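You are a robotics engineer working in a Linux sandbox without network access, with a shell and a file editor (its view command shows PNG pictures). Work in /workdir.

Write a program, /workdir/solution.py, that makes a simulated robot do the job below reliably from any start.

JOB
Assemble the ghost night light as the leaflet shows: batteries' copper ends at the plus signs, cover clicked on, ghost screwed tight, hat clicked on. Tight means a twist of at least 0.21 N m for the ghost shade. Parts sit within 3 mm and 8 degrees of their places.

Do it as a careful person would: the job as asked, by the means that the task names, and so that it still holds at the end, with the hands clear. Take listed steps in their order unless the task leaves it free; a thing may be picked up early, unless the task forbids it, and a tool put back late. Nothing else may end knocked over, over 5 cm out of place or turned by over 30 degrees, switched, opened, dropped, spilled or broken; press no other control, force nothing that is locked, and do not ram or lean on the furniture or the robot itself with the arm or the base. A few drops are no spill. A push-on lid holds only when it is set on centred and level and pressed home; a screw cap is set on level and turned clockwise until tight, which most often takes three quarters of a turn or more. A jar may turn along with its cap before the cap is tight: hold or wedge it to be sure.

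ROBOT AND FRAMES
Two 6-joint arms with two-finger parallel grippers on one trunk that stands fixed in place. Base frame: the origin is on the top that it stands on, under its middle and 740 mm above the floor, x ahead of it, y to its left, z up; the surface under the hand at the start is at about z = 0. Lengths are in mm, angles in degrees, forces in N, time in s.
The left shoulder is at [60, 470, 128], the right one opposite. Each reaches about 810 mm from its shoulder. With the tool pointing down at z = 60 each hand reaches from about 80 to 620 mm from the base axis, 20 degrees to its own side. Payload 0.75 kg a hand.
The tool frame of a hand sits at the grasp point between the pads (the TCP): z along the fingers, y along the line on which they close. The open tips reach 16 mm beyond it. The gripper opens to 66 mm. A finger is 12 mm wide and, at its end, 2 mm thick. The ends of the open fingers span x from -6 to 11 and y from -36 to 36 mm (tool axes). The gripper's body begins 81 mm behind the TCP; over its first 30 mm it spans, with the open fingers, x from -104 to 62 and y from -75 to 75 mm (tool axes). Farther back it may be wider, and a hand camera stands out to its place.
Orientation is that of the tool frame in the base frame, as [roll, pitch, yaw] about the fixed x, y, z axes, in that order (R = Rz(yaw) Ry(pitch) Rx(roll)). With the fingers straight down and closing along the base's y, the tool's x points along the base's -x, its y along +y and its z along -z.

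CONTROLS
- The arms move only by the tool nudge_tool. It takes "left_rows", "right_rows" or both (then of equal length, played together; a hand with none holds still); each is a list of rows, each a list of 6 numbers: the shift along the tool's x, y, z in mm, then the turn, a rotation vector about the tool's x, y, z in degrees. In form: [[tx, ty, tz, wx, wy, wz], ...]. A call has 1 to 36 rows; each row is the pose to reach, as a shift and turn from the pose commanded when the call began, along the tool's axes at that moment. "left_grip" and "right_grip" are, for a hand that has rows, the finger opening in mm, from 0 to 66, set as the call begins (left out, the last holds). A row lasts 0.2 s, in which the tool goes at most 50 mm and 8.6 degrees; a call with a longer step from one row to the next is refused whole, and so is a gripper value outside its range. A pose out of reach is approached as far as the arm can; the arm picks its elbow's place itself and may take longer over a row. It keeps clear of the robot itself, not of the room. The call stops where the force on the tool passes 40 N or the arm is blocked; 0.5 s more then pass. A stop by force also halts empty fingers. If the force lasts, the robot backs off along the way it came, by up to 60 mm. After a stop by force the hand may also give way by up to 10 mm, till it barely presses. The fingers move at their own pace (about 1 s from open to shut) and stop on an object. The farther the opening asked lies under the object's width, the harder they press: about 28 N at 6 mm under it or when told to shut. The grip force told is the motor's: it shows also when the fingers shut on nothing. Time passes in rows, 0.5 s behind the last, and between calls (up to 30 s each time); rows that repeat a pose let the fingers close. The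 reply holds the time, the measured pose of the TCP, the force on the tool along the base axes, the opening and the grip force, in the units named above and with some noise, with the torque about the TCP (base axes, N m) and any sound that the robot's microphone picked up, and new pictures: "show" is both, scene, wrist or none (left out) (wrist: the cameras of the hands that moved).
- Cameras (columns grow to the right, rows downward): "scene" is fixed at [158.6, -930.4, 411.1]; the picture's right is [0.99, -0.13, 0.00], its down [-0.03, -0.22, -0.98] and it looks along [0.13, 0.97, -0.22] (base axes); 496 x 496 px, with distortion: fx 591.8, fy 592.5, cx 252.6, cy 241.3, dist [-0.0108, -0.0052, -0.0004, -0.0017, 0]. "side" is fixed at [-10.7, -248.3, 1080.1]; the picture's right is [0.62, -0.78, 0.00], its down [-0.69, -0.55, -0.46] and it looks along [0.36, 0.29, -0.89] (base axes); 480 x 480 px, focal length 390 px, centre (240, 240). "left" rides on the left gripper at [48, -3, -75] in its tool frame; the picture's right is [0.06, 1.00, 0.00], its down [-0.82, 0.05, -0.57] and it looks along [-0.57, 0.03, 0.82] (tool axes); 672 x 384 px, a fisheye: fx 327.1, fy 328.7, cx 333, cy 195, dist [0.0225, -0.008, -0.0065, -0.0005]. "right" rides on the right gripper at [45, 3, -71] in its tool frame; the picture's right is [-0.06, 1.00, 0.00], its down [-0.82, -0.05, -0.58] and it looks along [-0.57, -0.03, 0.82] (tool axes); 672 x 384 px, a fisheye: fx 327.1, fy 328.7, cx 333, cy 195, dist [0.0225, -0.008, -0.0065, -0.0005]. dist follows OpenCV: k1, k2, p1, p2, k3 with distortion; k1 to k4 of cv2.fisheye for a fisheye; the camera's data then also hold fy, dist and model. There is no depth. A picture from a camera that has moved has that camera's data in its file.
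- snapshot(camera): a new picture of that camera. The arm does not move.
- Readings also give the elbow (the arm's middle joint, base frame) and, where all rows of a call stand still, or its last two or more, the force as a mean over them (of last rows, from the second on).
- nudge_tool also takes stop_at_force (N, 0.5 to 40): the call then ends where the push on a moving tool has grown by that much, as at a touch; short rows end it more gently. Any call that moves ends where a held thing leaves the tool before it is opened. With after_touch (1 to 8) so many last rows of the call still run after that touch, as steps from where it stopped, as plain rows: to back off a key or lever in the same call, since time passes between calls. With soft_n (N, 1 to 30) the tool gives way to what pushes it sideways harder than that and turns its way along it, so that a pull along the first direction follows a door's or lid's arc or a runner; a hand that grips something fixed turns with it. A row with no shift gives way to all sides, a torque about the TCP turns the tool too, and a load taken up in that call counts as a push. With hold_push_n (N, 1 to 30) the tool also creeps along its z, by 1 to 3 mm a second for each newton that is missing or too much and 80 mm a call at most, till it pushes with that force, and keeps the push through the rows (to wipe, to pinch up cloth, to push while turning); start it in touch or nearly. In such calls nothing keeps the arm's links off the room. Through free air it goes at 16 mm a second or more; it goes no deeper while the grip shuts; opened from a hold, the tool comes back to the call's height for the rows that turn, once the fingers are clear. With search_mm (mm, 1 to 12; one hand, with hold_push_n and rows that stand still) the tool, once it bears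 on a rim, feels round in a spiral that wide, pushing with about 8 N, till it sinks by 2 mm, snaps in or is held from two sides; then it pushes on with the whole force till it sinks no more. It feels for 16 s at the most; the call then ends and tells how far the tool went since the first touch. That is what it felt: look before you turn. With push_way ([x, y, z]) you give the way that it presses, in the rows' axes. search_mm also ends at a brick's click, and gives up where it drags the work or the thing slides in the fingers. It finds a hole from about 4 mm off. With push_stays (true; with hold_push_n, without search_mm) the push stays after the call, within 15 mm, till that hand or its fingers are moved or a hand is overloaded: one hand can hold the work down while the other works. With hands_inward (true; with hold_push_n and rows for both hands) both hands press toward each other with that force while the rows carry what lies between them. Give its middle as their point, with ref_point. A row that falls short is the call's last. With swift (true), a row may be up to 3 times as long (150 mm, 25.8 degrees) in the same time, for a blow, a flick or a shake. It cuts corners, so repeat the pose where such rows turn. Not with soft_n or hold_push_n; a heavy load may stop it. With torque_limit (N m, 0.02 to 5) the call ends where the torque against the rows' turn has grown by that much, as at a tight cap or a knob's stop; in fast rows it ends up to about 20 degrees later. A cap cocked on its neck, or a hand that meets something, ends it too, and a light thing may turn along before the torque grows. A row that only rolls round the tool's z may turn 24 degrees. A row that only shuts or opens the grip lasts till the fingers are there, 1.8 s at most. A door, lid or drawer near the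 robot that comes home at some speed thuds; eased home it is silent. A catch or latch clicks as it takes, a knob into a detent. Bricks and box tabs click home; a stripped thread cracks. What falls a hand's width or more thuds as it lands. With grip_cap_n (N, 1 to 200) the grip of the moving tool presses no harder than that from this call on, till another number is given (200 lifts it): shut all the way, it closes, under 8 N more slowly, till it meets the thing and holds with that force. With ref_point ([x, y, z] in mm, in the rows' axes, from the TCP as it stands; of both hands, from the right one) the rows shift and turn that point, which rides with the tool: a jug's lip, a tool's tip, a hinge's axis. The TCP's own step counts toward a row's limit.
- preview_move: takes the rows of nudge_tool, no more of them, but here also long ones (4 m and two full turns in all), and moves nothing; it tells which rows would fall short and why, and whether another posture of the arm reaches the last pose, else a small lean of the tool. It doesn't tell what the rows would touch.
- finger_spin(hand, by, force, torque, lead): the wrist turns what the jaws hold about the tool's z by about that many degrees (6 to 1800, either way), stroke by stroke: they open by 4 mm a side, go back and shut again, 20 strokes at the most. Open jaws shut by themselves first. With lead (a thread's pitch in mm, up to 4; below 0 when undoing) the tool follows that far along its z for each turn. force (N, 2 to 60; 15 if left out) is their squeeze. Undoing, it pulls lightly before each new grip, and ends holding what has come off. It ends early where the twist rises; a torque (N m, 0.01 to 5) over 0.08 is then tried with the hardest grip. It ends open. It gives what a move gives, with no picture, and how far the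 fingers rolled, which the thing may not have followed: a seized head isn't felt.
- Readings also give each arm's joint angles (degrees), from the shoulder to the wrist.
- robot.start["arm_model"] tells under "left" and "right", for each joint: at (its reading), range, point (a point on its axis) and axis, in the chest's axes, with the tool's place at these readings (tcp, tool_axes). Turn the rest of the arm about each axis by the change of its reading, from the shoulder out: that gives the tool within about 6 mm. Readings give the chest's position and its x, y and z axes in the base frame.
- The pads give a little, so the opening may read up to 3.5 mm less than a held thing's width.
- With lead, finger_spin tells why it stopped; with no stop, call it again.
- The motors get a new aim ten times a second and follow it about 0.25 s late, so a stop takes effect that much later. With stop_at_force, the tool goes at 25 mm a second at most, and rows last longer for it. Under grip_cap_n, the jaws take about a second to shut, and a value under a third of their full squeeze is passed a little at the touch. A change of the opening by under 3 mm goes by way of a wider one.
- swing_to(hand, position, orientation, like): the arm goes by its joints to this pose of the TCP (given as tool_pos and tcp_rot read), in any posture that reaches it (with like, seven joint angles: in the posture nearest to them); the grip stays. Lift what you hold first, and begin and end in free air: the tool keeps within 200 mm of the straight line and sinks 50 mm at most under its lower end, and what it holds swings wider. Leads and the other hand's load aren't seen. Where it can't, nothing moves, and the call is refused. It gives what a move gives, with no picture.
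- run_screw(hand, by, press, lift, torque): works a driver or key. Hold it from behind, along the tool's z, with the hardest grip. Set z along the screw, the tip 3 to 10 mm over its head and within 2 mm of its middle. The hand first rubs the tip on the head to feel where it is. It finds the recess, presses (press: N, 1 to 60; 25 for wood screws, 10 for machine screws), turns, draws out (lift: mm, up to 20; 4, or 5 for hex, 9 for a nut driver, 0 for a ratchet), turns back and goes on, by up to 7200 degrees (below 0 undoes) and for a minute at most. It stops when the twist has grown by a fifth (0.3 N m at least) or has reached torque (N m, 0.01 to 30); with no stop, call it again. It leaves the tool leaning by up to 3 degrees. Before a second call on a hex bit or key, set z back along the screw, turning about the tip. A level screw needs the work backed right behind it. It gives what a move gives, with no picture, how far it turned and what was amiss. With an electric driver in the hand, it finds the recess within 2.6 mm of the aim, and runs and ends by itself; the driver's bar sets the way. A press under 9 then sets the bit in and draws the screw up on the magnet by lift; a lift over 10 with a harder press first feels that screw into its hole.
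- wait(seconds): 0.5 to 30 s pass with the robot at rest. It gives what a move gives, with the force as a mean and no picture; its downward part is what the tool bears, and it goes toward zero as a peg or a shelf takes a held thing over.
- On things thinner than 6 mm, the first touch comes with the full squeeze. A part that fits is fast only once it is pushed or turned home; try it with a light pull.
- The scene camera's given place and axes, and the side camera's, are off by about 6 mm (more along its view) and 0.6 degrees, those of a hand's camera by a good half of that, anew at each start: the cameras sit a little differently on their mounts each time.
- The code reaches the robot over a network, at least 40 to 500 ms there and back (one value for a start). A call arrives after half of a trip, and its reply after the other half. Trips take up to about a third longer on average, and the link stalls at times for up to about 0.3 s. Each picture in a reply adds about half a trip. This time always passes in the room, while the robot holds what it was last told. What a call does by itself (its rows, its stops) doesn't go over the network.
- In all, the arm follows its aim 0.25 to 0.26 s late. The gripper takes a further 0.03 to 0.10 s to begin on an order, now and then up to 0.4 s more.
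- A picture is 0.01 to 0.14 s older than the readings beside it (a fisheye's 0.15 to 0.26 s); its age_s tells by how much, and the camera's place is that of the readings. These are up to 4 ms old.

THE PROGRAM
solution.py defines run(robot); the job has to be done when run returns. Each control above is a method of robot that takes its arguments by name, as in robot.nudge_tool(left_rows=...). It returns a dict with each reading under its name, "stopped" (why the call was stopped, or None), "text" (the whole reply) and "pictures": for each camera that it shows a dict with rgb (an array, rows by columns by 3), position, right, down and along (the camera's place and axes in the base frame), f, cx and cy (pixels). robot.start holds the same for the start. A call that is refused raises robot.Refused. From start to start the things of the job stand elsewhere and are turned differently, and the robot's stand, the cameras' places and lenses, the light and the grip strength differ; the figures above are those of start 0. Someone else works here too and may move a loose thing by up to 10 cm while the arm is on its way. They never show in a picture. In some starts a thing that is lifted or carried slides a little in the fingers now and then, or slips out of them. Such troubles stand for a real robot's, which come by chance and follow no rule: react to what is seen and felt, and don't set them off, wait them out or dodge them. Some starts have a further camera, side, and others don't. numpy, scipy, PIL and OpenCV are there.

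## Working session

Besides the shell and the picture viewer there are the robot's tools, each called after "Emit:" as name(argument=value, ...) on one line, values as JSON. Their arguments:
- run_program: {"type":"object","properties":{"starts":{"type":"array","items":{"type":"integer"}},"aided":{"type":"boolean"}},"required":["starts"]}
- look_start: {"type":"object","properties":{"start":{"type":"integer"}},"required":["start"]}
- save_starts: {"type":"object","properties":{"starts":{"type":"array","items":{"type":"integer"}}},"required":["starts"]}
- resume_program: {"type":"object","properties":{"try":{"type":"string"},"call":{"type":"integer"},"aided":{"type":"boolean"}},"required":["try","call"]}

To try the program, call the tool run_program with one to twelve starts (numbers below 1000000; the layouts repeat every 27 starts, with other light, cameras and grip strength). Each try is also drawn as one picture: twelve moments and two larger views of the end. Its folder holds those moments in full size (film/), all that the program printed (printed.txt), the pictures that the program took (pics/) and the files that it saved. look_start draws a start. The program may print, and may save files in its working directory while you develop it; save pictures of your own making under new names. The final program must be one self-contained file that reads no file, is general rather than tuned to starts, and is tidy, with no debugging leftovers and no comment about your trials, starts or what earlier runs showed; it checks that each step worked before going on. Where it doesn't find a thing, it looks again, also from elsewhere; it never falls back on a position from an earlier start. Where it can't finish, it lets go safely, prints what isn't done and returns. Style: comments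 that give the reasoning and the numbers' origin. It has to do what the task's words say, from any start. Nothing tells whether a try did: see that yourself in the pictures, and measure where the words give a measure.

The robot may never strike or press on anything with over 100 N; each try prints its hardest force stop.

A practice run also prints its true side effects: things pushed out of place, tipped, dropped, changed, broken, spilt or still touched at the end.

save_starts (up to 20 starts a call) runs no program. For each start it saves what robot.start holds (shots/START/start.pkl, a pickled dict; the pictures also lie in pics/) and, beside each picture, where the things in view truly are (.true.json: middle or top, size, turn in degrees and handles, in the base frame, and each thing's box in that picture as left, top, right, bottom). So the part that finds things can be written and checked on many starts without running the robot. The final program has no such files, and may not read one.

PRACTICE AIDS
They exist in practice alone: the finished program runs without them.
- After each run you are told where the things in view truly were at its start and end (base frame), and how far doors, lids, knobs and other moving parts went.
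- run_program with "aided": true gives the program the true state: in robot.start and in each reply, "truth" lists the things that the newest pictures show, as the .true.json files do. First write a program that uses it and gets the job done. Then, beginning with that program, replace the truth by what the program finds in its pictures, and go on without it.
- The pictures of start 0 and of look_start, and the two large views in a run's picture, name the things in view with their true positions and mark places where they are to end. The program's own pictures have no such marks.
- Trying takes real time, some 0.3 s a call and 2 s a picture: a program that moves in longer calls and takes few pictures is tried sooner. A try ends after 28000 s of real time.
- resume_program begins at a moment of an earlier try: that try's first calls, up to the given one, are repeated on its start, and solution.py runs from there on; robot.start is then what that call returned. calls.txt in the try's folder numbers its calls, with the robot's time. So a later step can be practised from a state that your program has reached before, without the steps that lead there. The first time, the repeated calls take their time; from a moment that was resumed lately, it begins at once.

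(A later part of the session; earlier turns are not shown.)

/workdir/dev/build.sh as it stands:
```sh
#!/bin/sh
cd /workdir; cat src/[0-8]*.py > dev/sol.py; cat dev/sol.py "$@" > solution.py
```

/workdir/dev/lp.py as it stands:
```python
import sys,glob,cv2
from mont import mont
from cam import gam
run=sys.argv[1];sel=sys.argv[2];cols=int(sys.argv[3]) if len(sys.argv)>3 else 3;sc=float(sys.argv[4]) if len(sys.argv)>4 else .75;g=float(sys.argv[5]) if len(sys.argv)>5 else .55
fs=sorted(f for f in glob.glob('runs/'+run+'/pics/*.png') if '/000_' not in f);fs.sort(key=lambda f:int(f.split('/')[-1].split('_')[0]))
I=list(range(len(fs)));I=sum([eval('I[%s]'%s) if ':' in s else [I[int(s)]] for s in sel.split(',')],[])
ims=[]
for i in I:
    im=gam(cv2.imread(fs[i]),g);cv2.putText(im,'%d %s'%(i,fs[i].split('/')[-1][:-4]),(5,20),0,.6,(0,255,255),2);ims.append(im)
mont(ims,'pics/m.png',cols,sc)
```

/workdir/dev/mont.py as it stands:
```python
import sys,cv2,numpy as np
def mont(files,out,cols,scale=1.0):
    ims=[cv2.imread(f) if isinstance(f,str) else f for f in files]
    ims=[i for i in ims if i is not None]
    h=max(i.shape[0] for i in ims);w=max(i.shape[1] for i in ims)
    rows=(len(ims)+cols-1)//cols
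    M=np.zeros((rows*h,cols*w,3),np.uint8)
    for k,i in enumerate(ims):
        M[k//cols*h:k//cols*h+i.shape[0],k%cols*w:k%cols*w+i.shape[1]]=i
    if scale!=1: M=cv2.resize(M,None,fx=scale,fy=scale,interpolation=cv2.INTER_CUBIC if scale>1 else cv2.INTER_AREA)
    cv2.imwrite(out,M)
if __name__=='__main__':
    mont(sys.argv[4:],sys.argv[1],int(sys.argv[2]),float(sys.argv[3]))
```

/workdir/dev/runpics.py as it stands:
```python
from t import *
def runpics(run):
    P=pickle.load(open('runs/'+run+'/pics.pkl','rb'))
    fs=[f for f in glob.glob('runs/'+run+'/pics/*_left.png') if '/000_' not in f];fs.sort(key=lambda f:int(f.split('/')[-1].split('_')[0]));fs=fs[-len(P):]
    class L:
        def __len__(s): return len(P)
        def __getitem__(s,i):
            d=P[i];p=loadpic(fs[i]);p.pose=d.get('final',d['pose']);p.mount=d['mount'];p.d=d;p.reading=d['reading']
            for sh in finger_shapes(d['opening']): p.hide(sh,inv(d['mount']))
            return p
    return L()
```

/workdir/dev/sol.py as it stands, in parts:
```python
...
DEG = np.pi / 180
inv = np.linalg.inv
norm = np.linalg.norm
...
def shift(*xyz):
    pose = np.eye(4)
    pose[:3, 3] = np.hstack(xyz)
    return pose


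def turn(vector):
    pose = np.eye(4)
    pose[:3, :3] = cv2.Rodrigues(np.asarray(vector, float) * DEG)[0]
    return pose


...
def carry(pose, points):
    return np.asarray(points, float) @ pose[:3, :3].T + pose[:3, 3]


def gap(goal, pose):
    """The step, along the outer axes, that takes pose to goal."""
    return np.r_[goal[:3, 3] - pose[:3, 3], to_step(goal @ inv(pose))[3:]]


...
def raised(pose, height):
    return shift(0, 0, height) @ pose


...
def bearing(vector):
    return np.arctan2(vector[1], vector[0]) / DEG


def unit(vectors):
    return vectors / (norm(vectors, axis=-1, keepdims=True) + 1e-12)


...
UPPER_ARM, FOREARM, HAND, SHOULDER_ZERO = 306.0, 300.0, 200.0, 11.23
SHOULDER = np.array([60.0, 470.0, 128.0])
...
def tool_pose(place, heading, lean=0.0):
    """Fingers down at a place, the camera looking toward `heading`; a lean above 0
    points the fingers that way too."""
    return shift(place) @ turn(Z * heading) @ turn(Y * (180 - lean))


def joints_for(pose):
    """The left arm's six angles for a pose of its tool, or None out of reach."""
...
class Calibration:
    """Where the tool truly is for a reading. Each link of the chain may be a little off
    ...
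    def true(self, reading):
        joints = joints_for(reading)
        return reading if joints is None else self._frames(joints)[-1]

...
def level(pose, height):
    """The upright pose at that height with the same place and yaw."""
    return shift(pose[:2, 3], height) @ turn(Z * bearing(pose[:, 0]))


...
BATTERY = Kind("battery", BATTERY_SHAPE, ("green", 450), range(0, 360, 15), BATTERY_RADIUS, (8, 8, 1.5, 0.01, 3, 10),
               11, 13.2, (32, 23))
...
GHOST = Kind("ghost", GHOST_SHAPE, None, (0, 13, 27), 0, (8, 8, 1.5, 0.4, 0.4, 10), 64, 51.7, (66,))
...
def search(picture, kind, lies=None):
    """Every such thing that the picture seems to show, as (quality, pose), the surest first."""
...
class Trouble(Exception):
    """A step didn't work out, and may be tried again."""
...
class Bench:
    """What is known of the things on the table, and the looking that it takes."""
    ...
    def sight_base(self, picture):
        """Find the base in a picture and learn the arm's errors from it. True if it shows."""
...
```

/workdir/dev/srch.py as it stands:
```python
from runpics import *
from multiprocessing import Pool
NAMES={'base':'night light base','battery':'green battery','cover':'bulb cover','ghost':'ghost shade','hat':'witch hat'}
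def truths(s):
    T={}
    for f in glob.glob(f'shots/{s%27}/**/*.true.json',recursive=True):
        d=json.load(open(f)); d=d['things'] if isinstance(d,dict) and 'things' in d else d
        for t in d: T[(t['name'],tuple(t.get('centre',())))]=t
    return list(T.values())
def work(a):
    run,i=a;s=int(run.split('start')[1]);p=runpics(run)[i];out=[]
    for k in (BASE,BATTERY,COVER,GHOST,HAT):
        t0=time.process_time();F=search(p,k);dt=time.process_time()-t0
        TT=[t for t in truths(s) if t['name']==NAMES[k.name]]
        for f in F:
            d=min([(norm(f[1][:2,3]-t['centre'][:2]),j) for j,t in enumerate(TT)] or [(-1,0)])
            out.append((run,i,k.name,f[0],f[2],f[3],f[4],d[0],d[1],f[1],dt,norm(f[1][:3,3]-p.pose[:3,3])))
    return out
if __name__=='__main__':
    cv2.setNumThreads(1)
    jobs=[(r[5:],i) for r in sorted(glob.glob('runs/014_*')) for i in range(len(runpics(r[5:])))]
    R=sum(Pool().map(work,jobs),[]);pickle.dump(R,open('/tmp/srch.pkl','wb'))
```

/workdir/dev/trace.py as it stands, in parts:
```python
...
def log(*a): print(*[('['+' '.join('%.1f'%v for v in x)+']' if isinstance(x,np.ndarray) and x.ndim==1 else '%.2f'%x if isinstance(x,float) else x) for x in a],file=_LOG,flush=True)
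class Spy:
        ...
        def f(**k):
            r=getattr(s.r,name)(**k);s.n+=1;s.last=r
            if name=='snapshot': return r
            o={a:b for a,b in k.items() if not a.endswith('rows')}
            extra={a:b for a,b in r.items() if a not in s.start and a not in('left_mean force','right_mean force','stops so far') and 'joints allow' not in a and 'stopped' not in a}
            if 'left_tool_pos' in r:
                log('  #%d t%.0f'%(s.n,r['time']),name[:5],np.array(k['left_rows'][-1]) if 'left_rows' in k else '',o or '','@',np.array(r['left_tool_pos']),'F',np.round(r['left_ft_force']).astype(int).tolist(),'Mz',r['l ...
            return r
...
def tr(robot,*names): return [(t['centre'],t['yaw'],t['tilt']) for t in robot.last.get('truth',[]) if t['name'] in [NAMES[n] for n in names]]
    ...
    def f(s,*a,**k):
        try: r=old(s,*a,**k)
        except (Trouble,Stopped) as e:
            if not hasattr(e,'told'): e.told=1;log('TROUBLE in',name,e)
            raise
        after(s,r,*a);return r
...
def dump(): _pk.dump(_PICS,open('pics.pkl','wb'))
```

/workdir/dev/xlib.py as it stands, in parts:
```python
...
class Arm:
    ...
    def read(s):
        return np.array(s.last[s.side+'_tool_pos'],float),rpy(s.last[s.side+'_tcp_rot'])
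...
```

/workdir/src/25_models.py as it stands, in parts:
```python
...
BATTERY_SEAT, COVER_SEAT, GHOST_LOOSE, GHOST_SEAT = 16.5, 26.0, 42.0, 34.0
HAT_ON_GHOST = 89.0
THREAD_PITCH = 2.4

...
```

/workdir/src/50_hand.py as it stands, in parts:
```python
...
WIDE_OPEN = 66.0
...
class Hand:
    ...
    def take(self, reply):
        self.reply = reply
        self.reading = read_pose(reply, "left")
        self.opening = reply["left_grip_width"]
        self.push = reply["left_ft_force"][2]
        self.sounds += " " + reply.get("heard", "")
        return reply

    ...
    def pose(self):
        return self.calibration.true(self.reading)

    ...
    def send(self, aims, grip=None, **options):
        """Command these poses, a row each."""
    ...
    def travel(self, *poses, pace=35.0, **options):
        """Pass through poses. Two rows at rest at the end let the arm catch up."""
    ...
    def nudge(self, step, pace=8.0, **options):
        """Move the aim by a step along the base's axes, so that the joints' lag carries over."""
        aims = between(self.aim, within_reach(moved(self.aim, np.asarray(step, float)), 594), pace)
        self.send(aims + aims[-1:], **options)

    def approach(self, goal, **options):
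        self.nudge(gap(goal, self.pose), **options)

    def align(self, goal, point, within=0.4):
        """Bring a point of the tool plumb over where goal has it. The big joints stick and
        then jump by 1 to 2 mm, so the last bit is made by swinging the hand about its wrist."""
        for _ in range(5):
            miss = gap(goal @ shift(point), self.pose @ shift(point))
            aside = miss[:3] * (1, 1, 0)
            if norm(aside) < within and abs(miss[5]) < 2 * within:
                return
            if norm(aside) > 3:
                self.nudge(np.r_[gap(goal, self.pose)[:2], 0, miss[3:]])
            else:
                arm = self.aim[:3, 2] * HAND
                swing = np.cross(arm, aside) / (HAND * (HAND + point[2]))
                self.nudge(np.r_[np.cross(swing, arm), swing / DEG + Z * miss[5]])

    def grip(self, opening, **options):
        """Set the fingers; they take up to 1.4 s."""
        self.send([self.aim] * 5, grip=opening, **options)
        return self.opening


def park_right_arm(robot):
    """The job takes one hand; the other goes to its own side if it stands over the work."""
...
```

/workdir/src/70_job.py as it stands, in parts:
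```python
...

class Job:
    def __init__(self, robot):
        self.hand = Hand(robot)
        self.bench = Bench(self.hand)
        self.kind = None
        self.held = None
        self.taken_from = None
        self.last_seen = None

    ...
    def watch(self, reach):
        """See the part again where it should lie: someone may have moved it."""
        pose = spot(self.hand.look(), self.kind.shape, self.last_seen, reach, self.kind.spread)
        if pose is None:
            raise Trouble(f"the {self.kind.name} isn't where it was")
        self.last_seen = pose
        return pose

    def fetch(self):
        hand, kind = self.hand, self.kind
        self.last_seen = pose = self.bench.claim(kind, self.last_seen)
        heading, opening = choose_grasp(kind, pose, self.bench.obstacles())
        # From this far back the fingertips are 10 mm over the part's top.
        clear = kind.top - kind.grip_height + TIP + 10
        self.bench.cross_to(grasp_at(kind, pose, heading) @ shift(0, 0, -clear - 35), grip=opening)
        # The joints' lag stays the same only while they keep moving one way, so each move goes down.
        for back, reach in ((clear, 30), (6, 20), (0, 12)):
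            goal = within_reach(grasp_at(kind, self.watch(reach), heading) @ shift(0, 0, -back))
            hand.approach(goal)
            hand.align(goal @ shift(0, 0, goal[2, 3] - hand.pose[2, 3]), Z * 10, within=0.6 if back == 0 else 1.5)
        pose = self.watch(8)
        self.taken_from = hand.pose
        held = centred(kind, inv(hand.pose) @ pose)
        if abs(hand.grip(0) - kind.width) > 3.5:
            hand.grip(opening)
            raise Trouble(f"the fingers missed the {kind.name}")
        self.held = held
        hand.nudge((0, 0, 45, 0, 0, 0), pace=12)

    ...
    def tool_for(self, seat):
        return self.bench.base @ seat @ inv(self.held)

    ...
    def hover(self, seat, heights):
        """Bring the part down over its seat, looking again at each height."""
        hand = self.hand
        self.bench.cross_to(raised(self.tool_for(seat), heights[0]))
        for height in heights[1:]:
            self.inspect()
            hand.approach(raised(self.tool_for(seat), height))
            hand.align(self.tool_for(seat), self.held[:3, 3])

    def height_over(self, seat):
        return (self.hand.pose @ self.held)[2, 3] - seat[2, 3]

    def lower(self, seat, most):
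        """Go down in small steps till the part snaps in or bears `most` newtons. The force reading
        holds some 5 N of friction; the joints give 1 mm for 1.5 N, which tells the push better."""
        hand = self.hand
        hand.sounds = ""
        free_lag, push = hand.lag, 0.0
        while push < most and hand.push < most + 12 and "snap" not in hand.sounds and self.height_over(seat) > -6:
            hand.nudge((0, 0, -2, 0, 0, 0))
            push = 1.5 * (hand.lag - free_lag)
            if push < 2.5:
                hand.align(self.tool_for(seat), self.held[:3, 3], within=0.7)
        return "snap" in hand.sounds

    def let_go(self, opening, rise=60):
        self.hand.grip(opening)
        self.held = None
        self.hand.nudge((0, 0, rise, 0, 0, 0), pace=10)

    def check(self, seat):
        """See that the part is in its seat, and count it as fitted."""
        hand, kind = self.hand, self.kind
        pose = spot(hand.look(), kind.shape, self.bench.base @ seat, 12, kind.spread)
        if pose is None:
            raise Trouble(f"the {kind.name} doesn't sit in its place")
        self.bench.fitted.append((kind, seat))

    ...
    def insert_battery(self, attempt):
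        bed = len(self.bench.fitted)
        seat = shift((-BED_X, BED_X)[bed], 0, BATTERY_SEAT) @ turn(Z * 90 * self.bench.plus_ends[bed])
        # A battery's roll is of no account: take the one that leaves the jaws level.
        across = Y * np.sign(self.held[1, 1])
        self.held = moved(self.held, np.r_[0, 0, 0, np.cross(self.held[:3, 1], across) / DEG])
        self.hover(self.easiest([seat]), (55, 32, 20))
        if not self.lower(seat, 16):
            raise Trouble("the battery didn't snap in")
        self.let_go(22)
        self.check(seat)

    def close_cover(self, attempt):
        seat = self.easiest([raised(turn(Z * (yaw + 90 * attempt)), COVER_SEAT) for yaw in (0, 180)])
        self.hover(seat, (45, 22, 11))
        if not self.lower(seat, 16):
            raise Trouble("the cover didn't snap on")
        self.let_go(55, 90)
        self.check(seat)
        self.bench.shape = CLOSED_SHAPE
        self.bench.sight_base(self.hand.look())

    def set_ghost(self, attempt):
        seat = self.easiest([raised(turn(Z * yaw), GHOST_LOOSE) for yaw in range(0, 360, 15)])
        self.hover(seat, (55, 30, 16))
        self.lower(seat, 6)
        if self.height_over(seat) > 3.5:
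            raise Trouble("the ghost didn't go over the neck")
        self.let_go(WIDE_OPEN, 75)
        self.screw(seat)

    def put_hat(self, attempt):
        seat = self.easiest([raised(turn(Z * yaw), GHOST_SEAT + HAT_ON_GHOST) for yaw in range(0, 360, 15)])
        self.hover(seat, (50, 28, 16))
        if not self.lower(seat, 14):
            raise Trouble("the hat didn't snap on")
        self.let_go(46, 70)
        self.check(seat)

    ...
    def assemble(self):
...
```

```bash
cd /workdir
python3 - <<'E'
s=open('src/25_models.py').read()
s=s.replace('THREAD_PITCH = 2.4','THREAD_PITCH = 4.0')
open('src/25_models.py','w').write(s)
s=open('src/50_hand.py').read()
a=s.index('    def align(');b=s.index('    def grip(')
s=s[:a]+'''    def miss(self, goal, point):
        return gap(goal @ shift(point), self.pose @ shift(point))

    def steering(self, goal, point):
        """The step that brings a point of the tool plumb over where goal has it. The big joints stick
        and then jump by 1 to 2 mm, so the last bit is made by swinging the hand about its wrist."""
        miss = self.miss(goal, point) * (1, 1, 0, 1, 1, 1)
        if norm(miss[:2]) > 3 or norm(miss[3:5]) > 1.5:
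            return gap(goal, self.pose) * (1, 1, 0, 1, 1, 1)
        arm = self.aim[:3, 2] * HAND
        swing = np.cross(arm, miss[:3]) / (HAND * (HAND + point[2]))
        return np.r_[np.cross(swing, arm), swing / DEG + Z * miss[5]]

    def align(self, goal, within, point=Z * 10):
        for _ in range(4):
            miss = self.miss(goal, point)
            if norm(miss[:2]) < within and abs(miss[5]) < 2:
                return
            self.nudge(self.steering(goal, point))

    def roll(self, angle, pace, lead=0.0, **options):
        """Turn about the tool's z, clockwise as seen from above, going in by `lead` mm a turn."""
        angles = np.linspace(0, angle, int(np.ceil(abs(angle) / pace)) + 1)[1:]
        self.send([self.aim @ shift(0, 0, lead * part / 360) @ turn(Z * part) for part in angles], **options)

'''+s[b:]
open('src/50_hand.py','w').write(s)
s=open('src/70_job.py').read()
s=s.replace('''((clear, 30), (6, 20), (0, 12)):''','''((clear, 30), (8, 20), (1.5, 12)):''')
s=s.replace('''            hand.align(goal @ shift(0, 0, goal[2, 3] - hand.pose[2, 3]), Z * 10, within=0.6 if back == 0 else 1.5)''',
'''            hand.align(goal @ shift(0, 0, goal[2, 3] - hand.pose[2, 3]), 0.8 if back < 5 else 2.0)''')
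s=s.replace('''            hand.approach(raised(self.tool_for(seat), height))
            hand.align(self.tool_for(seat), self.held[:3, 3])
''','''            hand.approach(raised(self.tool_for(seat), height))
''')
a=s.index('    def lower(');b=s.index('    def let_go(')
s=s[:a]+'''    def lower(self, seat, till=-6.0):
        """Go down in small steps till the part snaps in, is `till` mm over its seat or bears some 15 N,
        twice what the snaps take. The joints give 1 mm for 1.5 N, and 4 mm more go into their friction."""
        hand = self.hand
        hand.sounds = ""
        free_lag = hand.lag
        while "snap" not in hand.sounds and self.height_over(seat) > till and hand.lag - free_lag < 14 and hand.push < 26:
            # On the last 5 mm the seat's own edges guide the part.
            steering = hand.steering(self.tool_for(seat), self.held[:3, 3]) * 0.8 * (self.height_over(seat) > 5)
            hand.nudge(steering + (0, 0, -2, 0, 0, 0))
        return "snap" in hand.sounds

'''+s[b:]
s=s.replace('self.lower(seat, 16)','self.lower(seat)').replace('self.lower(seat, 14)','self.lower(seat)').replace('self.lower(seat, 6)','self.lower(seat, till=0.5)')
s=s.replace('(45, 22, 11)','(50, 28, 15)').replace('(55, 30, 16)','(55, 32, 19)').replace('(50, 28, 16)','(50, 30, 18)')
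s=s.replace('''    def put_hat(''','''    def screw(self, seat):
        """Take the ghost again, upright and on the thread's axis, and turn it stroke by stroke."""
        hand, base = self.hand, self.bench.base
        self.last_seen = base @ seat
        heading = bearing(base[:3, 3] - SHOULDER) + STROKE_END

        def grasp():
            return tool_pose(self.last_seen[:3, 3] + Z * GHOST.grip_height, heading)

        hand.travel(raised(grasp(), 85), raised(grasp(), 58))
        for back in (25, 4):
            self.watch(15)
            hand.approach(raised(grasp(), back))
        # The twist only rises over the thread's last 30 degrees; the height is seen to 1 mm.
        free_run = (self.watch(8)[2, 3] - GHOST_SEAT - 1.5) / THREAD_PITCH * 360
        stops, turned = 0, 0.0
        for _ in range(6):
            hand.align(grasp(), 0.4)
            if abs(hand.grip(0) - GHOST.width) > 4:
                raise Trouble("the fingers missed the ghost")
            hand.sounds = ""
            while stops < 2 and joints_for(hand.aim)[5] > 4 - STROKE_END:
                before, aim = joints_for(hand.reading)[5], hand.aim
                room = joints_for(aim)[5] + STROKE_END
                try:
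                    if turned < free_run - 10:
                        hand.roll(min(room, free_run - turned, 216), 6, THREAD_PITCH, torque_limit=0.15)
                    else:
                        hand.nudge((0, 0, -5, 0, 0, 0))
                        hand.roll(min(room, 45), 1.25, THREAD_PITCH, torque_limit=TIGHT)
                        hand.send([hand.aim @ shift(0, 0, -5) @ turn(Z * -2)])
                        stops = 0
                except Stopped:
                    stops += turned >= free_run - 10
                    free_run = 0
                    hand.send([aim @ turn(Z * (joints_for(aim)[5] - joints_for(hand.reading)[5] - 1))] * 2)
                turned += before - joints_for(hand.reading)[5]
                log('turned',turned,stops,hand.sounds,tr(hand.robot,'ghost','cover','base'))
            if stops >= 2:
                self.let_go(WIDE_OPEN, 80)
                return self.check(raised(level(inv(base) @ self.last_seen, 0) @ turn(Z * -turned), GHOST_SEAT))
            hand.grip(WIDE_OPEN)
            hand.roll(joints_for(hand.aim)[5] - STROKE_END, 20)
        raise Trouble("the ghost doesn't come tight")

    def put_hat(''').replace('''class Job:''','''STROKE_END = 160.0
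TIGHT = 0.23


class Job:''')
open('src/70_job.py','w').write(s)
E
cat > dev/y2.py <<'E'
def run(robot):
    robot=Spy(robot)
    try: park_right_arm(robot);Job(robot).assemble()
    finally: dump()
E
dev/build.sh dev/trace.py dev/y2.py
```

```text
(no output)
```

Emit:
run_program(starts=[0,1,2], aided=true)

```text
start 0: the program ran to its end; ended at 349 s after 227 calls; force stops 0; side effects: none; picture: runs/019_start0/film.png
truly, at the start (base frame, mm): green battery middle [469.0, 272.0, 7.0], turned 41.0 degrees; green battery middle [185.0, 245.0, 7.0], turned -142.0 degrees; bulb cover middle [315.0, 408.0, 11.0], turned 116.0 degrees; ghost shade middle [331.0, 64.0, 48.0], turned -1.0 degrees; witch hat middle [188.0, 18.0, 23.0], turned -145.0 degrees; eyeball stopper middle [211.0, -309.0, 25.0], turned -90.0 degrees; potion stand middle [316.0, -247.0, 10.0], turned -90.0 degrees; leaflet middle [595.0, -247.0, 133.0], turned -90.0 degrees; pumpkin stopper middle [211.0, -265.0, 26.0], turned -90.0 degrees; night light base middle [311.0, 233.0, 15.0], turned -90.0 degrees; leaflet middle [619.0, 257.0, 133.0], turned -89.0 degrees; oval potion bottle middle [211.0, -162.0, 35.0], turned -110.0 degrees; round potion bottle middle [366.0, -82.0, 35.0], turned -70.0 degrees
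truly, at the end (base frame, mm): green battery middle [296.0, 233.0, 17.0], turned -90.0 degrees; green battery middle [326.0, 233.0, 17.0], turned -89.0 degrees; bulb cover middle [311.0, 233.0, 36.0], turned 90.0 degrees; ghost shade middle [311.0, 233.0, 82.0], turned 23.0 degrees; witch hat middle [311.0, 233.0, 146.0], turned -113.0 degrees; night light base middle [311.0, 233.0, 15.0], turned -90.0 degrees; eyeball stopper middle [211.0, -309.0, 25.0], turned -90.0 degrees; potion stand middle [316.0, -247.0, 10.0], turned -90.0 degrees; leaflet middle [595.0, -247.0, 133.0], turned -90.0 degrees; leaflet middle [619.0, 257.0, 133.0], turned -89.0 degrees; square potion bottle middle [291.0, -42.0, 35.0], turned -115.0 degrees; pumpkin stopper middle [211.0, -265.0, 26.0], turned -90.0 degrees; round potion bottle middle [366.0, -82.0, 35.0], turned -70.0 degrees; six-sided potion bottle middle [211.0, -87.0, 35.0], turned -75.0 degrees; oval potion bottle middle [211.0, -162.0, 35.0], turned -110.0 degrees

start 1: the program ran to its end; ended at 421 s after 272 calls; force stops 0; side effects: none; picture: runs/019_start1/film.png
truly, at the start (base frame, mm): green battery middle [167.0, 162.0, 7.0], turned -120.0 degrees; green battery middle [251.0, 382.0, 7.0], turned 48.0 degrees; bulb cover middle [442.0, 400.0, 11.0], turned 24.0 degrees; ghost shade middle [474.0, -18.0, 48.0], turned -148.0 degrees; witch hat middle [351.0, 54.0, 23.0], turned -93.0 degrees; eyeball stopper middle [261.0, -359.0, 25.0], turned -90.0 degrees; potion stand middle [366.0, -297.0, 10.0], turned -90.0 degrees; pumpkin stopper middle [261.0, -315.0, 26.0], turned -90.0 degrees; leaflet middle [645.0, -297.0, 133.0], turned -90.0 degrees; oval potion bottle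 middle [261.0, -212.0, 35.0], turned -110.0 degrees; night light base middle [361.0, 183.0, 15.0], turned -90.0 degrees; round potion bottle middle [416.0, -132.0, 35.0], turned -70.0 degrees; six-sided potion bottle middle [261.0, -137.0, 35.0], turned -75.0 degrees; square potion bottle middle [341.0, -92.0, 35.0], turned -115.0 degrees; leaflet middle [651.0, 204.0, 133.0], turned -92.0 degrees
truly, at the end (base frame, mm): green battery middle [346.0, 182.0, 17.0], turned -89.0 degrees; green battery middle [376.0, 182.0, 17.0], turned -90.0 degrees; bulb cover middle [360.0, 182.0, 36.0], turned 90.0 degrees; ghost shade middle [360.0, 182.0, 82.0], turned -145.0 degrees; witch hat middle [360.0, 182.0, 146.0], turned -79.0 degrees; night light base middle [361.0, 182.0, 15.0], turned -90.0 degrees; eyeball stopper middle [261.0, -359.0, 25.0], turned -90.0 degrees; potion stand middle [366.0, -297.0, 10.0], turned -90.0 degrees; pumpkin stopper middle [261.0, -315.0, 26.0], turned -90.0 degrees; leaflet middle [651.0, 204.0, 133.0], turned -92.0 degrees; square potion bottle middle [341.0, -92.0, 35.0], turned -115.0 degrees; leaflet middle [645.0, -297.0, 133.0], turned -90.0 degrees; oval potion bottle middle [261.0, -212.0, 35.0], turned -110.0 degrees; round potion bottle middle [416.0, -132.0, 35.0], turned -70.0 degrees; six-sided potion bottle middle [261.0, -137.0, 35.0], turned -75.0 degrees
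Trying again: the cover didn't snap on
Trying again: stopped in row 10 (left hand): the held thing left the tool; the commanded pose is now the measured one

start 2: the program crashed; ended at 198 s after 154 calls; force stops 5, the hardest at 40 N; side effects: nl base is still touched; nl cell1 is still touched; picture: runs/019_start2/film.png
truly, at the start (base frame, mm): green battery middle [288.0, 287.0, 13.0], turned -70.0 degrees; green battery middle [274.0, 100.0, 7.0], turned -17.0 degrees; bulb cover middle [310.0, 455.0, 11.0], turned 132.0 degrees; ghost shade middle [376.0, 38.0, 48.0], turned -135.0 degrees; witch hat middle [240.0, 4.0, 23.0], turned 8.0 degrees; eyeball stopper middle [261.0, -359.0, 25.0], turned -90.0 degrees; potion stand middle [366.0, -297.0, 10.0], turned -90.0 degrees; pumpkin stopper middle [261.0, -315.0, 26.0], turned -90.0 degrees; leaflet middle [645.0, -297.0, 133.0], turned -90.0 degrees; oval potion bottle middle [261.0, -212.0, 35.0], turned -110.0 degrees; round potion bottle middle [416.0, -132.0, 35.0], turned -70.0 degrees; six-sided potion bottle middle [261.0, -137.0, 35.0], turned -75.0 degrees; square potion bottle middle [341.0, -92.0, 35.0], turned -115.0 degrees; leaflet middle [594.0, 223.0, 133.0], turned -88.0 degrees
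truly, at the end (base frame, mm): green battery middle [288.0, 287.0, 13.0], turned -70.0 degrees; green battery middle [346.0, 183.0, 30.0], turned -89.0 degrees; bulb cover middle [310.0, 455.0, 11.0], turned 132.0 degrees; ghost shade middle [376.0, 38.0, 48.0], turned -135.0 degrees; witch hat middle [240.0, 4.0, 23.0], turned 8.0 degrees; night light base middle [344.0, 182.0, 22.0], turned -90.0 degrees; leaflet middle [594.0, 223.0, 133.0], turned -88.0 degrees; eyeball stopper middle [261.0, -359.0, 25.0], turned -90.0 degrees; potion stand middle [366.0, -297.0, 10.0], turned -90.0 degrees; pumpkin stopper middle [261.0, -315.0, 26.0], turned -90.0 degrees; square potion bottle middle [341.0, -92.0, 35.0], turned -115.0 degrees; leaflet middle [645.0, -297.0, 133.0], turned -90.0 degrees; round potion bottle middle [416.0, -132.0, 35.0], turned -70.0 degrees; six-sided potion bottle middle [261.0, -137.0, 35.0], turned -75.0 degrees; oval potion bottle middle [261.0, -212.0, 35.0], turned -110.0 degrees
Trying again: the battery didn't snap in
Trying again: the battery didn't snap in
Trying again: stopped in row 2 (left hand): the force on the tool passed its limit at 40 N (the readings are from after the stop); the commanded pose is now the measured one
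Trying again: stopped in row 2 (left hand): the force on the tool passed its limit at 40 N (the readings are from after the stop); the commanded pose is now the measured one
Trying again: stopped in row 2 (left hand): the force on the tool passed its limit at 40 N (the readings are from after the stop); the commanded pose is now the measured one
Trying again: stopped in row 2 (left hand): the force on the tool passed its limit at 40 N (the readings are from after the stop); the commanded pose is now the measured one
Trying again: the battery didn't snap in
Trying again: stopped in row 2 (left hand): the force on the tool passed its limit at 40 N (the readings are from after the stop); the commanded pose is now the measured one
Traceback (most recent call last):
  File "solution.py", line 1290, in run
    try: park_right_arm(robot);Job(robot).assemble()
                               ~~~~~~~~~~~~~~~~~~~^^
  File "solution.py", line 1229, in assemble
    self.install(BATTERY, self.insert_battery)
    ~~~~~~~~~~~~^^^^^^^^^^^^^^^^^^^^^^^^^^^^^^
  File "solution.py", line 1225, in install
    raise Trouble(why)
<run_path>.Trouble: stopped in row 2 (left hand): the force on the tool passed its limit at 40 N (the readings are from after the stop); the commanded pose is now the measured one
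```

```bash
cd /workdir && cat > dev/lg.sh <<'E'
#!/bin/sh
# lg.sh RUNPREFIX PATTERN
for r in runs/$1*; do echo "== $r"; grep -E "$2" $r/log.txt | sed 's/\.0,/,/g; s/\.0\]/]/g; s/), (/ /g; s/, /,/g; s/np.float64//g' | cut -c1-${3:-170}; done
E
chmod +x dev/lg.sh; dev/lg.sh 019 'LOWER|TROUBLE|turned|LOCATE|FAIL'
```

```text
== runs/019_start0
LOWER battery True [0.2 0.2 -1.7 -0.0 0.0 -0] [([296,232,17],-91,28 [185,245,7],-142,0 [311,232,15],-90,0)]
LOWER battery True [0.1 0.2 2.8 -0.4 0.4 -0.1] [([295,232,17],-91,23 [325,232,17],-89,11 [310,232,15],-90,0)]
LOWER cover True [0.3 -0.0 0.1 -0.1 0.1 0] [([311,234,36],90,0 [311,233,15],-90,0)]
LOWER ghost False [1.8 -2.2 0.7 -1.7 -0.7 -0.1] [([312,232,90],14,0 [311,232,15],-90,0)]
turned 215.33 0   [([311,234,38],90,2 [312,236,89],159,2 [311,234,16],-90,2)]
turned 317.23 0    [([312,233,37],90,1 [313,233,88],57,1 [312,233,16],-90,1)]
turned 532.71 0   [([312,232,37],90,0 [312,232,85],-159,0 [312,232,15],-90,0)]
turned 634.19 0    [([311,233,36],90,0 [312,232,83],100,0 [311,233,15],-90,0)]
turned 677.38 0     [([311,232,36],90,0 [312,232,83],57,0 [311,232,15],-90,0)]
turned 709.69 1        [([311,233,36],91,0 [311,233,82],25,0 [311,233,15],-89,0)]
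turned 711.99 2           [([311,233,36],90,0 [311,233,82],23,0 [311,233,15],-90,0)]
LOWER hat True [0.0 0.2 1.2 -0.4 -0.5 -0.1] [([310,234,147],-113,1 [311,233,15],-90,0)]
== runs/019_start1
LOWER battery True [1.7 0.7 0.9 -0.8 0.1 0] [([346,182,17],-89,10 [251,382,7],48,114 [361,182,15],-90,0)]
LOWER battery True [1.2 0.8 0.0 -0.7 0.3 0.1] [([346,182,17],-89,19 [376,182,17],-91,124 [361,182,15],-90,0)]
LOWER cover False [3.0 -3.6 3.5 -1.4 -1.3 0.1] [([363,179,41],180,0 [361,183,15],-90,0)]
TROUBLE in close_cover the cover didn't snap on
LOWER cover True [1.2 0.9 -0.3 -0.2 0.4 0] [([361,183,37],90,0 [360,183,15],-90,0)]
TROUBLE in set_ghost stopped in row 10 (left hand): the held thing left the tool; the commanded pose is now the measured one
LOCATE ghost [448.1 30.9 0.4 -0.1 0.2 12.4]
LOWER ghost False [-0.5 0.8 0.1 -0.4 -0.3 -0.2] [([359,183,91],-145,2 [360,182,15],-90,0)]
turned 215.43 0   [([361,184,38],90,2 [362,185,89],0,2 [361,184,17],-90,2)]
turned 320.24 0    [([361,183,37],90,1 [361,183,88],-105,1 [361,183,16],-90,1)]
turned 535.84 0   [([361,184,38],90,1 [362,185,86],40,1 [361,184,16],-90,1)]
turned 641.30 0    [([361,183,37],89,1 [361,182,84],-66,1 [361,183,16],-91,1)]
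turned 704.99 0   [([361,183,37],89,0 [361,184,83],-129,0 [361,183,15],-91,0)]
turned 721.63 1    pop  [([360,184,37],90,0 [359,184,83],-145,0 [360,184,15],-90,0)]
turned 721.45 2    pop     [([360,184,37],90,1 [359,185,83],-145,1 [360,184,15],-90,0)]
LOWER hat True [1.3 -1.2 0.2 -0.6 -0.5 0.1] [([360,182,146],-79,1 [361,182,15],-90,0)]
== runs/019_start2
LOWER battery False [2.1 -0.2 -6.1 0.1 0.2 -0.1] [([288,287,13],-70,11 [347,182,18],-91,6 [362,182,15],-90,0)]
TROUBLE in insert_battery the battery didn't snap in
LOWER battery False [1.3 -1.4 -3.7 -0.4 0.0 -0.3] [([288,287,13],-70,11 [346,179,29],-91,18 [345,183,21],-91,7)]
TROUBLE in insert_battery the battery didn't snap in
spot 18 BATTERY [-0.5 -0.4 0.8 0.2 0.0 -4.2] z 76.74 m 0.36 s 0.51 FAIL
TROUBLE in lower stopped in row 2 (left hand): the force on the tool passed its limit at 40 N (the readings are from after the stop); the commanded pose is now the measur
TROUBLE in lower stopped in row 2 (left hand): the force on the tool passed its limit at 40 N (the readings are from after the stop); the commanded pose is now the measur
TROUBLE in lower stopped in row 2 (left hand): the force on the tool passed its limit at 40 N (the readings are from after the stop); the commanded pose is now the measur
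TROUBLE in lower stopped in row 2 (left hand): the force on the tool passed its limit at 40 N (the readings are from after the stop); the commanded pose is now the measur
LOWER battery False [0.9 -0.2 14.9 0.1 -0.4 0] [([288,287,13],-70,11 [346,184,30],-89,16 [346,182,22],-90,10)]
TROUBLE in insert_battery the battery didn't snap in
TROUBLE in lower stopped in row 2 (left hand): the force on the tool passed its limit at 40 N (the readings are from after the stop); the commanded pose is now the measur
```

```bash
cd /workdir && grep -A8 'turned 641' runs/019_start1/log.txt | cut -c1-160; grep -B32 -A4 -m1 'TROUBLE' runs/019_start2/log.txt | sed 's/\.0,/,/g; s/\.0\]/]/g; s/), (/ /g; s/, /,/g' | cut -c1-150; grep -B5 'TROUBLE in set' runs/019_start1/log.txt | cut -c1-160; ./py dev/lp.py 019_start2 13:17 2 0.8 .5
```

```text
turned 641.30 0    [([361.0, 183.0, 37.0], 89.0, 1), ([361.0, 182.0, 84.0], -66.0, 1), ([361.0, 183.0, 16.0], -91.0, 1)]
  #222 t347 nudge [-0.0 -0.0 0.0 0.0 0.0 0.0] {'left_grip': 66.0} @ [359.9 185.8 101.6] F [3, -3, 4] Mz 0.07 g 65.50  
  #223 t351 nudge [-0.0 -0.0 0.0 0.0 -0.0 40.0]  @ [358.8 185.8 101.1] F [-7, 6, -2] Mz -0.01 g 65.50  
  #224 t352 nudge [0.4 -0.1 0.0 -0.0 0.2 -1.5]  @ [359.1 185.6 101.0] F [1, 0, 2] Mz -0.03 g 65.50  
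  #225 t354 nudge [0.0 0.0 0.0 0.0 0.0 0.0] {'left_grip': 0.0} @ [359.7 186.0 100.7] F [2, -2, 6] Mz -0.03 g 52.00  
  #226 t359 nudge [0.0 0.0 0.7 0.0 0.0 64.6] {'torque_limit': 0.15} @ [361.9 187.1 100.3] F [-3, 4, 0] Mz 0.24 g 52.00  
turned 704.99 0   [([361.0, 183.0, 37.0], 89.0, 0), ([361.0, 184.0, 83.0], -129.0, 0), ([361.0, 183.0, 15.0], -91.0, 0)]
  #227 t360 nudge [-0.1 -0.1 5.0 -0.0 -0.0 0.0]  @ [361.9 186.8 100.1] F [2, -2, 10] Mz 0.18 g 52.00  
  #228 t367 nudge [0.0 0.0 0.5 -0.0 0.0 45.0] {'torque_limit': 0.23} @ [362.6 186.3 99.7] F [-2, 2, 0] Mz 0.08 g 52.00 stopped in row 17 (left hand): the torque
spot 12 BATTERY [0.4 0.5 0.2 0.1 0.2 0.9] z 1.77 m 0.79 s 1.00 
  #29 t57 nudge [-0.4 -1.0 8.5 0.2 0.0 -0.8]  @ [272.1 104.1 20.1] F [3,-3,6] Mz 0.01 g 31.90  
spot 13 BATTERY [-0.2 -0.4 0.1 0.0 0.3 -1.3] z 1.88 m 0.77 s 1.00 
  #31 t60 nudge [0.0 -0.0 0.0 -0.0 0.0 0] {'left_grip': 0.0} @ [271.7 104.7 18.8] F [-1,1,6] Mz 0.04 g 13.10  
  #32 t61 nudge [-0.8 -0.5 -45.0 -0.0 0.0 0]  @ [268.0 109.2 42.2] F [0,1,-10] Mz -0.01 g 13.10  
FETCHED battery [-0.8 0.0 -17.5 -5.9 0.5 179.9] [([288,287,13],-70,11 [270,106,30],-18,3)]
  #33 t69 nudge [36.0 -88.7 -126.5 -0.4 2.6 123.9]  @ [335.3 172.5 177.6] F [13,-14,4] Mz -0.05 g 13.10  
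  #34 t72 nudge [-21.6 3.8 100.0 0.6 1.0 -51.4]  @ [349.1 189.7 92.2] F [2,-2,5] Mz -0.03 g 13.10  
spot 14 BATTERY [0.2 0.3 0.0 1.2 -0.1 0.9] z 75.24 m 0.75 s 0.67 
base 14 True [-0.1 0.0 0.0 0.0 0.0 -0.1] 0.93 0.62
held [-0.5 -0.2 -17.5 7.8 -0.2 -178.9]
  #36 t74 nudge [1.4 1.3 27.0 -0.8 1.4 1]  @ [346.8 186.6 66.1] F [1,-1,7] Mz -0.06 g 13.10  
spot 15 BATTERY [0.0 -0.4 0.8 -0.2 -0.0 0.1] z 49.69 m 0.65 s 0.67 
base 15 True [-0.1 -0.0 0.0 0.0 0.0 0] 0.90 0.56
held [-0.9 -0.3 -16.8 7.4 -0.2 -178.9]
  #38 t75 nudge [-1.7 -0.5 13.3 -0.3 0.1 0.4]  @ [347.5 186.6 51.9] F [1,-2,6] Mz -0.05 g 13.10  
  #39 t76 nudge [-1.0 1.0 2.0 -0.3 -0.3 -0.1]  @ [346.6 187.2 49.7] F [0,-1,5] Mz -0.05 g 13.10  
  #40 t77 nudge [-0.6 0.3 2.0 -0.1 -0.1 -0.1]  @ [346.3 187.6 47.9] F [2,-1,5] Mz -0.03 g 13.10  
  #41 t78 nudge [-0.3 0.1 2.0 -0.0 -0.0 -0.1]  @ [346.3 187.4 45.8] F [2,-2,6] Mz -0.07 g 13.10  
  #42 t79 nudge [-0.4 0.1 2.0 -0.0 -0.1 -0.1]  @ [345.7 188.1 43.9] F [2,-2,6] Mz 0.02 g 13.10  
  #43 t80 nudge [0.1 -0.4 2.0 0.1 0.1 -0.1]  @ [346.1 187.9 41.5] F [2,-2,7] Mz -0.03 g 13.10  
  #44 t81 nudge [-0.0 -0.1 2.0 -0.0 0.0 0]  @ [345.9 188.1 40.1] F [2,-2,6] Mz 0.00 g 13.10  
  #45 t82 nudge [0.1 -0.2 2.0 0.0 0.1 0]  @ [345.7 188.0 38.2] F [1,0,6] Mz -0.03 g 13.10  
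  #46 t83 nudge [0.1 -0.4 2.0 0.1 0.1 0]  @ [346.1 187.8 36.9] F [2,-2,7] Mz -0.09 g 13.10  
  #47 t84 nudge [-0.1 -0.1 2.0 -0.0 0.0 0]  @ [346.6 187.3 36.6] F [0,1,9] Mz -0.05 g 13.10  
  #48 t85 nudge [-0.1 -0.1 2.0 -0.0 0.0 0]  @ [347.3 186.7 35] F [1,-1,10] Mz -0.05 g 13.10  
  #49 t86 nudge [-0.1 -0.1 2.0 -0.0 0.0 0]  @ [347.5 188.0 31.8] F [1,-1,10] Mz -0.06 g 13.10  
  #50 t87 nudge [-0.1 -0.1 2.0 -0.0 0.0 0]  @ [347.5 187.9 31.5] F [2,1,12] Mz -0.09 g 13.10  
  #51 t88 nudge [-0.1 -0.1 2.0 -0.0 0.0 0]  @ [347.8 187.7 30.7] F [-4,4,14] Mz -0.05 g 13.10  
  #52 t89 nudge [-0.1 -0.1 2.0 -0.0 0.0 0]  @ [348.0 187.8 29] F [-3,2,15] Mz 0.02 g 13.10  
  #53 t90 nudge [-0.1 -0.1 2.0 -0.0 0.0 0]  @ [348.0 187.5 26.5] F [-3,1,14] Mz -0.06 g 13.10  
LOWER battery False [2.1 -0.2 -6.1 0.1 0.2 -0.1] [([288,287,13],-70,11 [347,182,18],-91,6 [362,182,15],-90,0)]
TROUBLE in insert_battery the battery didn't snap in
  #54 t92 nudge [3.1 0.3 -69.1 1.3 -0.2 -0.9]  @ [349.9 189.5 90.3] F [2,-1,6] Mz 0.00 g 13.10  
spot 16 BATTERY [-0.1 2.7 1.7 -1.0 0.1 0.8] z 76.26 m 0.73 s 0.66 
base 16 False [-0.1 -0.0 0.0 0.0 0.0 0] 0.41 0.53
held [1.6 -0.2 -14.9 5.9 0.2 -179]
spot 37 GHOST [0.2 -0.0 0.2 -0.2 -0.1 -0.7] z 0.33 m 0.74 s 0.84 
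  #151 t212 nudge [0.0 0.0 0.0 -0.0 0.0 0.0] {'left_grip': 0.0} @ [475.1 -16.4 62.5] F [-18, 22, 0] Mz 0.00 g 51.80  
  #152 t214 nudge [-16.1 -1.2 -42.0 -0.0 0.0 0.0]  @ [474.7 -15.7 99.8] F [-15, 18, -6] Mz 0.03 g 51.80  
FETCHED ghost [-22.9 0.0 -56.2 11.1 19.2 59.2] [([473.0, -17.0, 86.0], -148.0, 1)]
  #153 t217 nudge [192.5 49.7 -125.2 -1.9 0.2 -4.3]  @ [395.6 124.1 180.5] F [-9, 9, -3] Mz 0.02 g 0.00 stopped in row 10 (left hand): the held thing left the t
TROUBLE in set_ghost stopped in row 10 (left hand): the held thing left the tool; the commanded pose is now the measured one
```

View /workdir/pics/m.png

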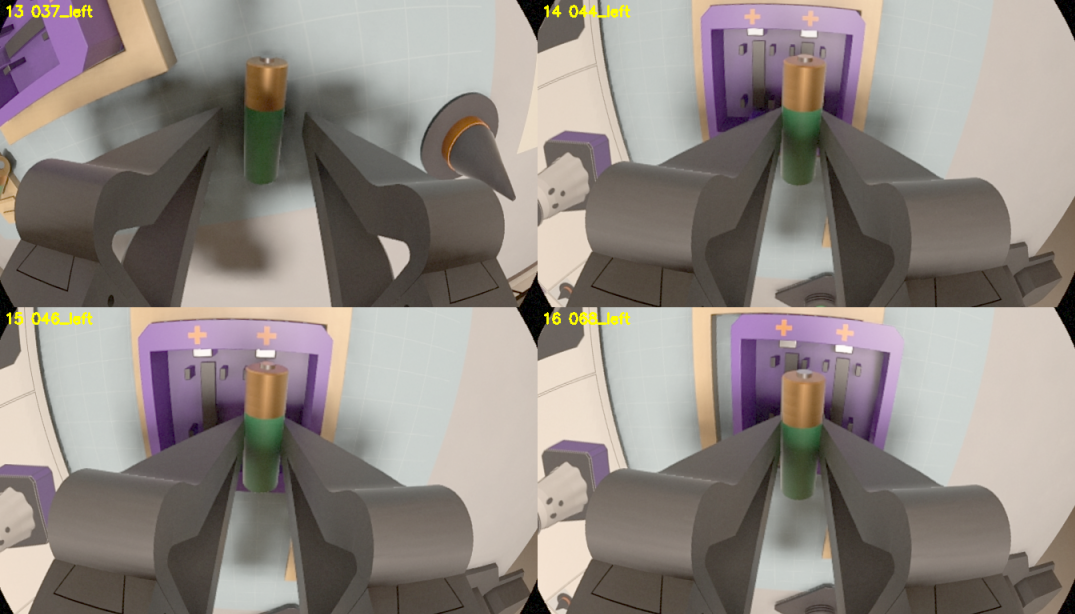

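```bash
cd /workdir && dev/lg.sh 019_start1 'held \[|FETCHED' 60 | tr '\n' ' '; cat > dev/tri.py <<'E'
from srch import *
def triangulated(sightings):
    ends=[]
    for end in (-25*X,25*X):
        rays=unit(np.array([carry(p,end)-e for e,p in sightings]));A=np.eye(3)-rays[:,:,None]*rays[:,None]
        ends.append(np.linalg.solve(A.sum(0),sum(a@e for a,(e,_) in zip(A,sightings))))
    d=ends[1]-ends[0]
    return np.array([(ends[0][2]+ends[1][2])/2,np.arcsin(d[2]/norm(d))/DEG,norm(d)])
class H: pass
def replay(run,idx):
    P=runpics(run);P=[P[i] for i in idx];h=H();h.calibration=Calibration();h.mount=P[-1].mount;B=Bench(h)
    for p in P: p.pose=h.calibration.true(p.reading)@h.mount;B.sight_base(p)
    for p in P: p.pose=h.calibration.true(p.reading)@h.mount
    return P,B
def work(a):
    run,idx=a;P,B=replay(run,idx);S=[(p.pose[:3,3],f[1]) for p in P for f in search(p,BATTERY)];o=run
    for t in truths(int(run.split('start')[1])):
        if 'batt' in t['name']:
            s=[x for x in S if norm(x[1][:2,3]-t['centre'][:2])<35]
            if len(s)>1:o+=' | true %d %d n%d all %s two %s'%(t['centre'][2],t['tilt'],len(s),triangulated(s).round(1),triangulated(s[:2]).round(1))
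    return o
if __name__=='__main__':
    cv2.setNumThreads(1)
    for o in Pool().map(work,[('014_start%d'%s,range(1,7)) for s in (2,4,6,8,11,14,20)]+[(r,range(10)) for r in ('015_start7','019_start0','019_start1','019_start2')]):print(o)
E
./py dev/tri.py
```

```text
== runs/019_start1 FETCHED battery [-2.1 0.0 -15.9 0.2 -0.4 0] [([165,168,40],- held [-4.5 0.1 -12.5 0.0 1.3 -0.8] held [-5.0 0.3 -11.4 0.1 1.9 -0.7] FETCHED battery [-0.8 0.0 -9.9 -0.5 0.8 0] [([345,183,17],-8 held [-2.5 -0.2 -8.9 -0.1 3.0 0.8] held [-2.6 -0.2 -8.7 -0.1 2.0 1] FETCHED cover [-2.1 0.0 -25.9 -0.4 0.1 -165.2] [([435,401,41 held [-3.0 0.1 -25.8 -1.5 0.3 -165.6] held [-3.0 0.2 -25.8 -1.6 0.3 -165.6] held [-3.1 0.3 -26.0 -3.4 1.4 -165.9] held [-3.0 0.4 -26.0 -3.4 1.6 -165.9] FETCHED ghost [-22.9 0.0 -56.2 11.1 19.2 59.2] [([473,-17,86 FETCHED ghost [-5.7 0.0 -63.0 2.7 4.6 61.5] [([442,35,86],-1 held [-4.6 -0.1 -63.6 2.8 5.5 58.6] held [-4.6 -0.2 -63.9 2.9 5.8 58.3] FETCHED hat [-0.1 0.0 -18.3 0.2 0.4 54.6] [([347,58,46],-93, held [-0.0 0.1 -18.9 0.6 1.0 55] held [0.1 0.0 -19.0 0.6 1.1 56.2] 014_start2 | true 13 11 n4 all [13.  -1.3 48.8] two [336.1 -77.6   0. ] | true 7 0 n5 all [ 7.2 -1.2 49.9] two [ 6.7 -1.1 49.9]
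014_start4 | true 7 0 n5 all [ 7.1  1.  49.7] two [ 5.4  1.5 49.8] | true 7 146 n5 all [ 9.1  0.1 49.6] two [10.7  2.3 49. ]
014_start6 | true 14 5 n4 all [12.9  5.4 48.9] two [14.9  7.7 49.4] | true 7 0 n7 all [ 4.6  1.5 49.9] two [ 2.4  2.6 50.1]
014_start8 | true 7 0 n4 all [ 8.   0.9 49.5] two [ 9.  -0.4 49.2] | true 7 0 n2 all [ 9.8 -3.5 48.2] two [ 9.8 -3.5 48.2]
014_start11 | true 7 0 n3 all [ 6.  -8.3 52. ] two [10.  -4.4 50.5] | true 7 0 n3 all [ 5.7  0.4 49.8] two [ 5.4 -0.6 49.7]
014_start14 | true 7 0 n4 all [ 5.3 -3.8 49.9] two [ 3.4 -2.9 50.1] | true 7 0 n4 all [ 7.4 -4.9 49.7] two [ 6.5 -5.5 49. ]
014_start20 | true 7 0 n4 all [ 6.1  1.7 49.5] two [339.5 -70.7   0. ] | true 7 0 n5 all [ 5.9  2.1 50. ] two [ 3.8  3.5 50.6]
015_start7 | true 7 0 n6 all [ 8.1 -2.7 49.6] two [ 9.7 -0.4 49.5] | true 7 0 n7 all [ 7.5 -0.8 49.5] two [ 7.9  0.7 49.5]
019_start0 | true 7 0 n5 all [ 7.9 -2.3 49.5] two [ 6.8 -4.  49.8] | true 7 0 n5 all [ 7.3 -0.7 49.6] two [ 7.9  3.2 49.4]
019_start1 | true 7 0 n8 all [ 6.5 -2.4 49.5] two [ 5.9 -1.7 49.6] | true 7 114 n6 all [ 7.2 -0.3 49.6] two [ 6.2  1.9 49.9]
019_start2 | true 13 11 n6 all [13.4 -0.5 48.8] two [337.  -71.5   0. ] | true 7 0 n9 all [ 7.7 -0.5 49.6] two [ 6.7 -0.5 50. ]
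```

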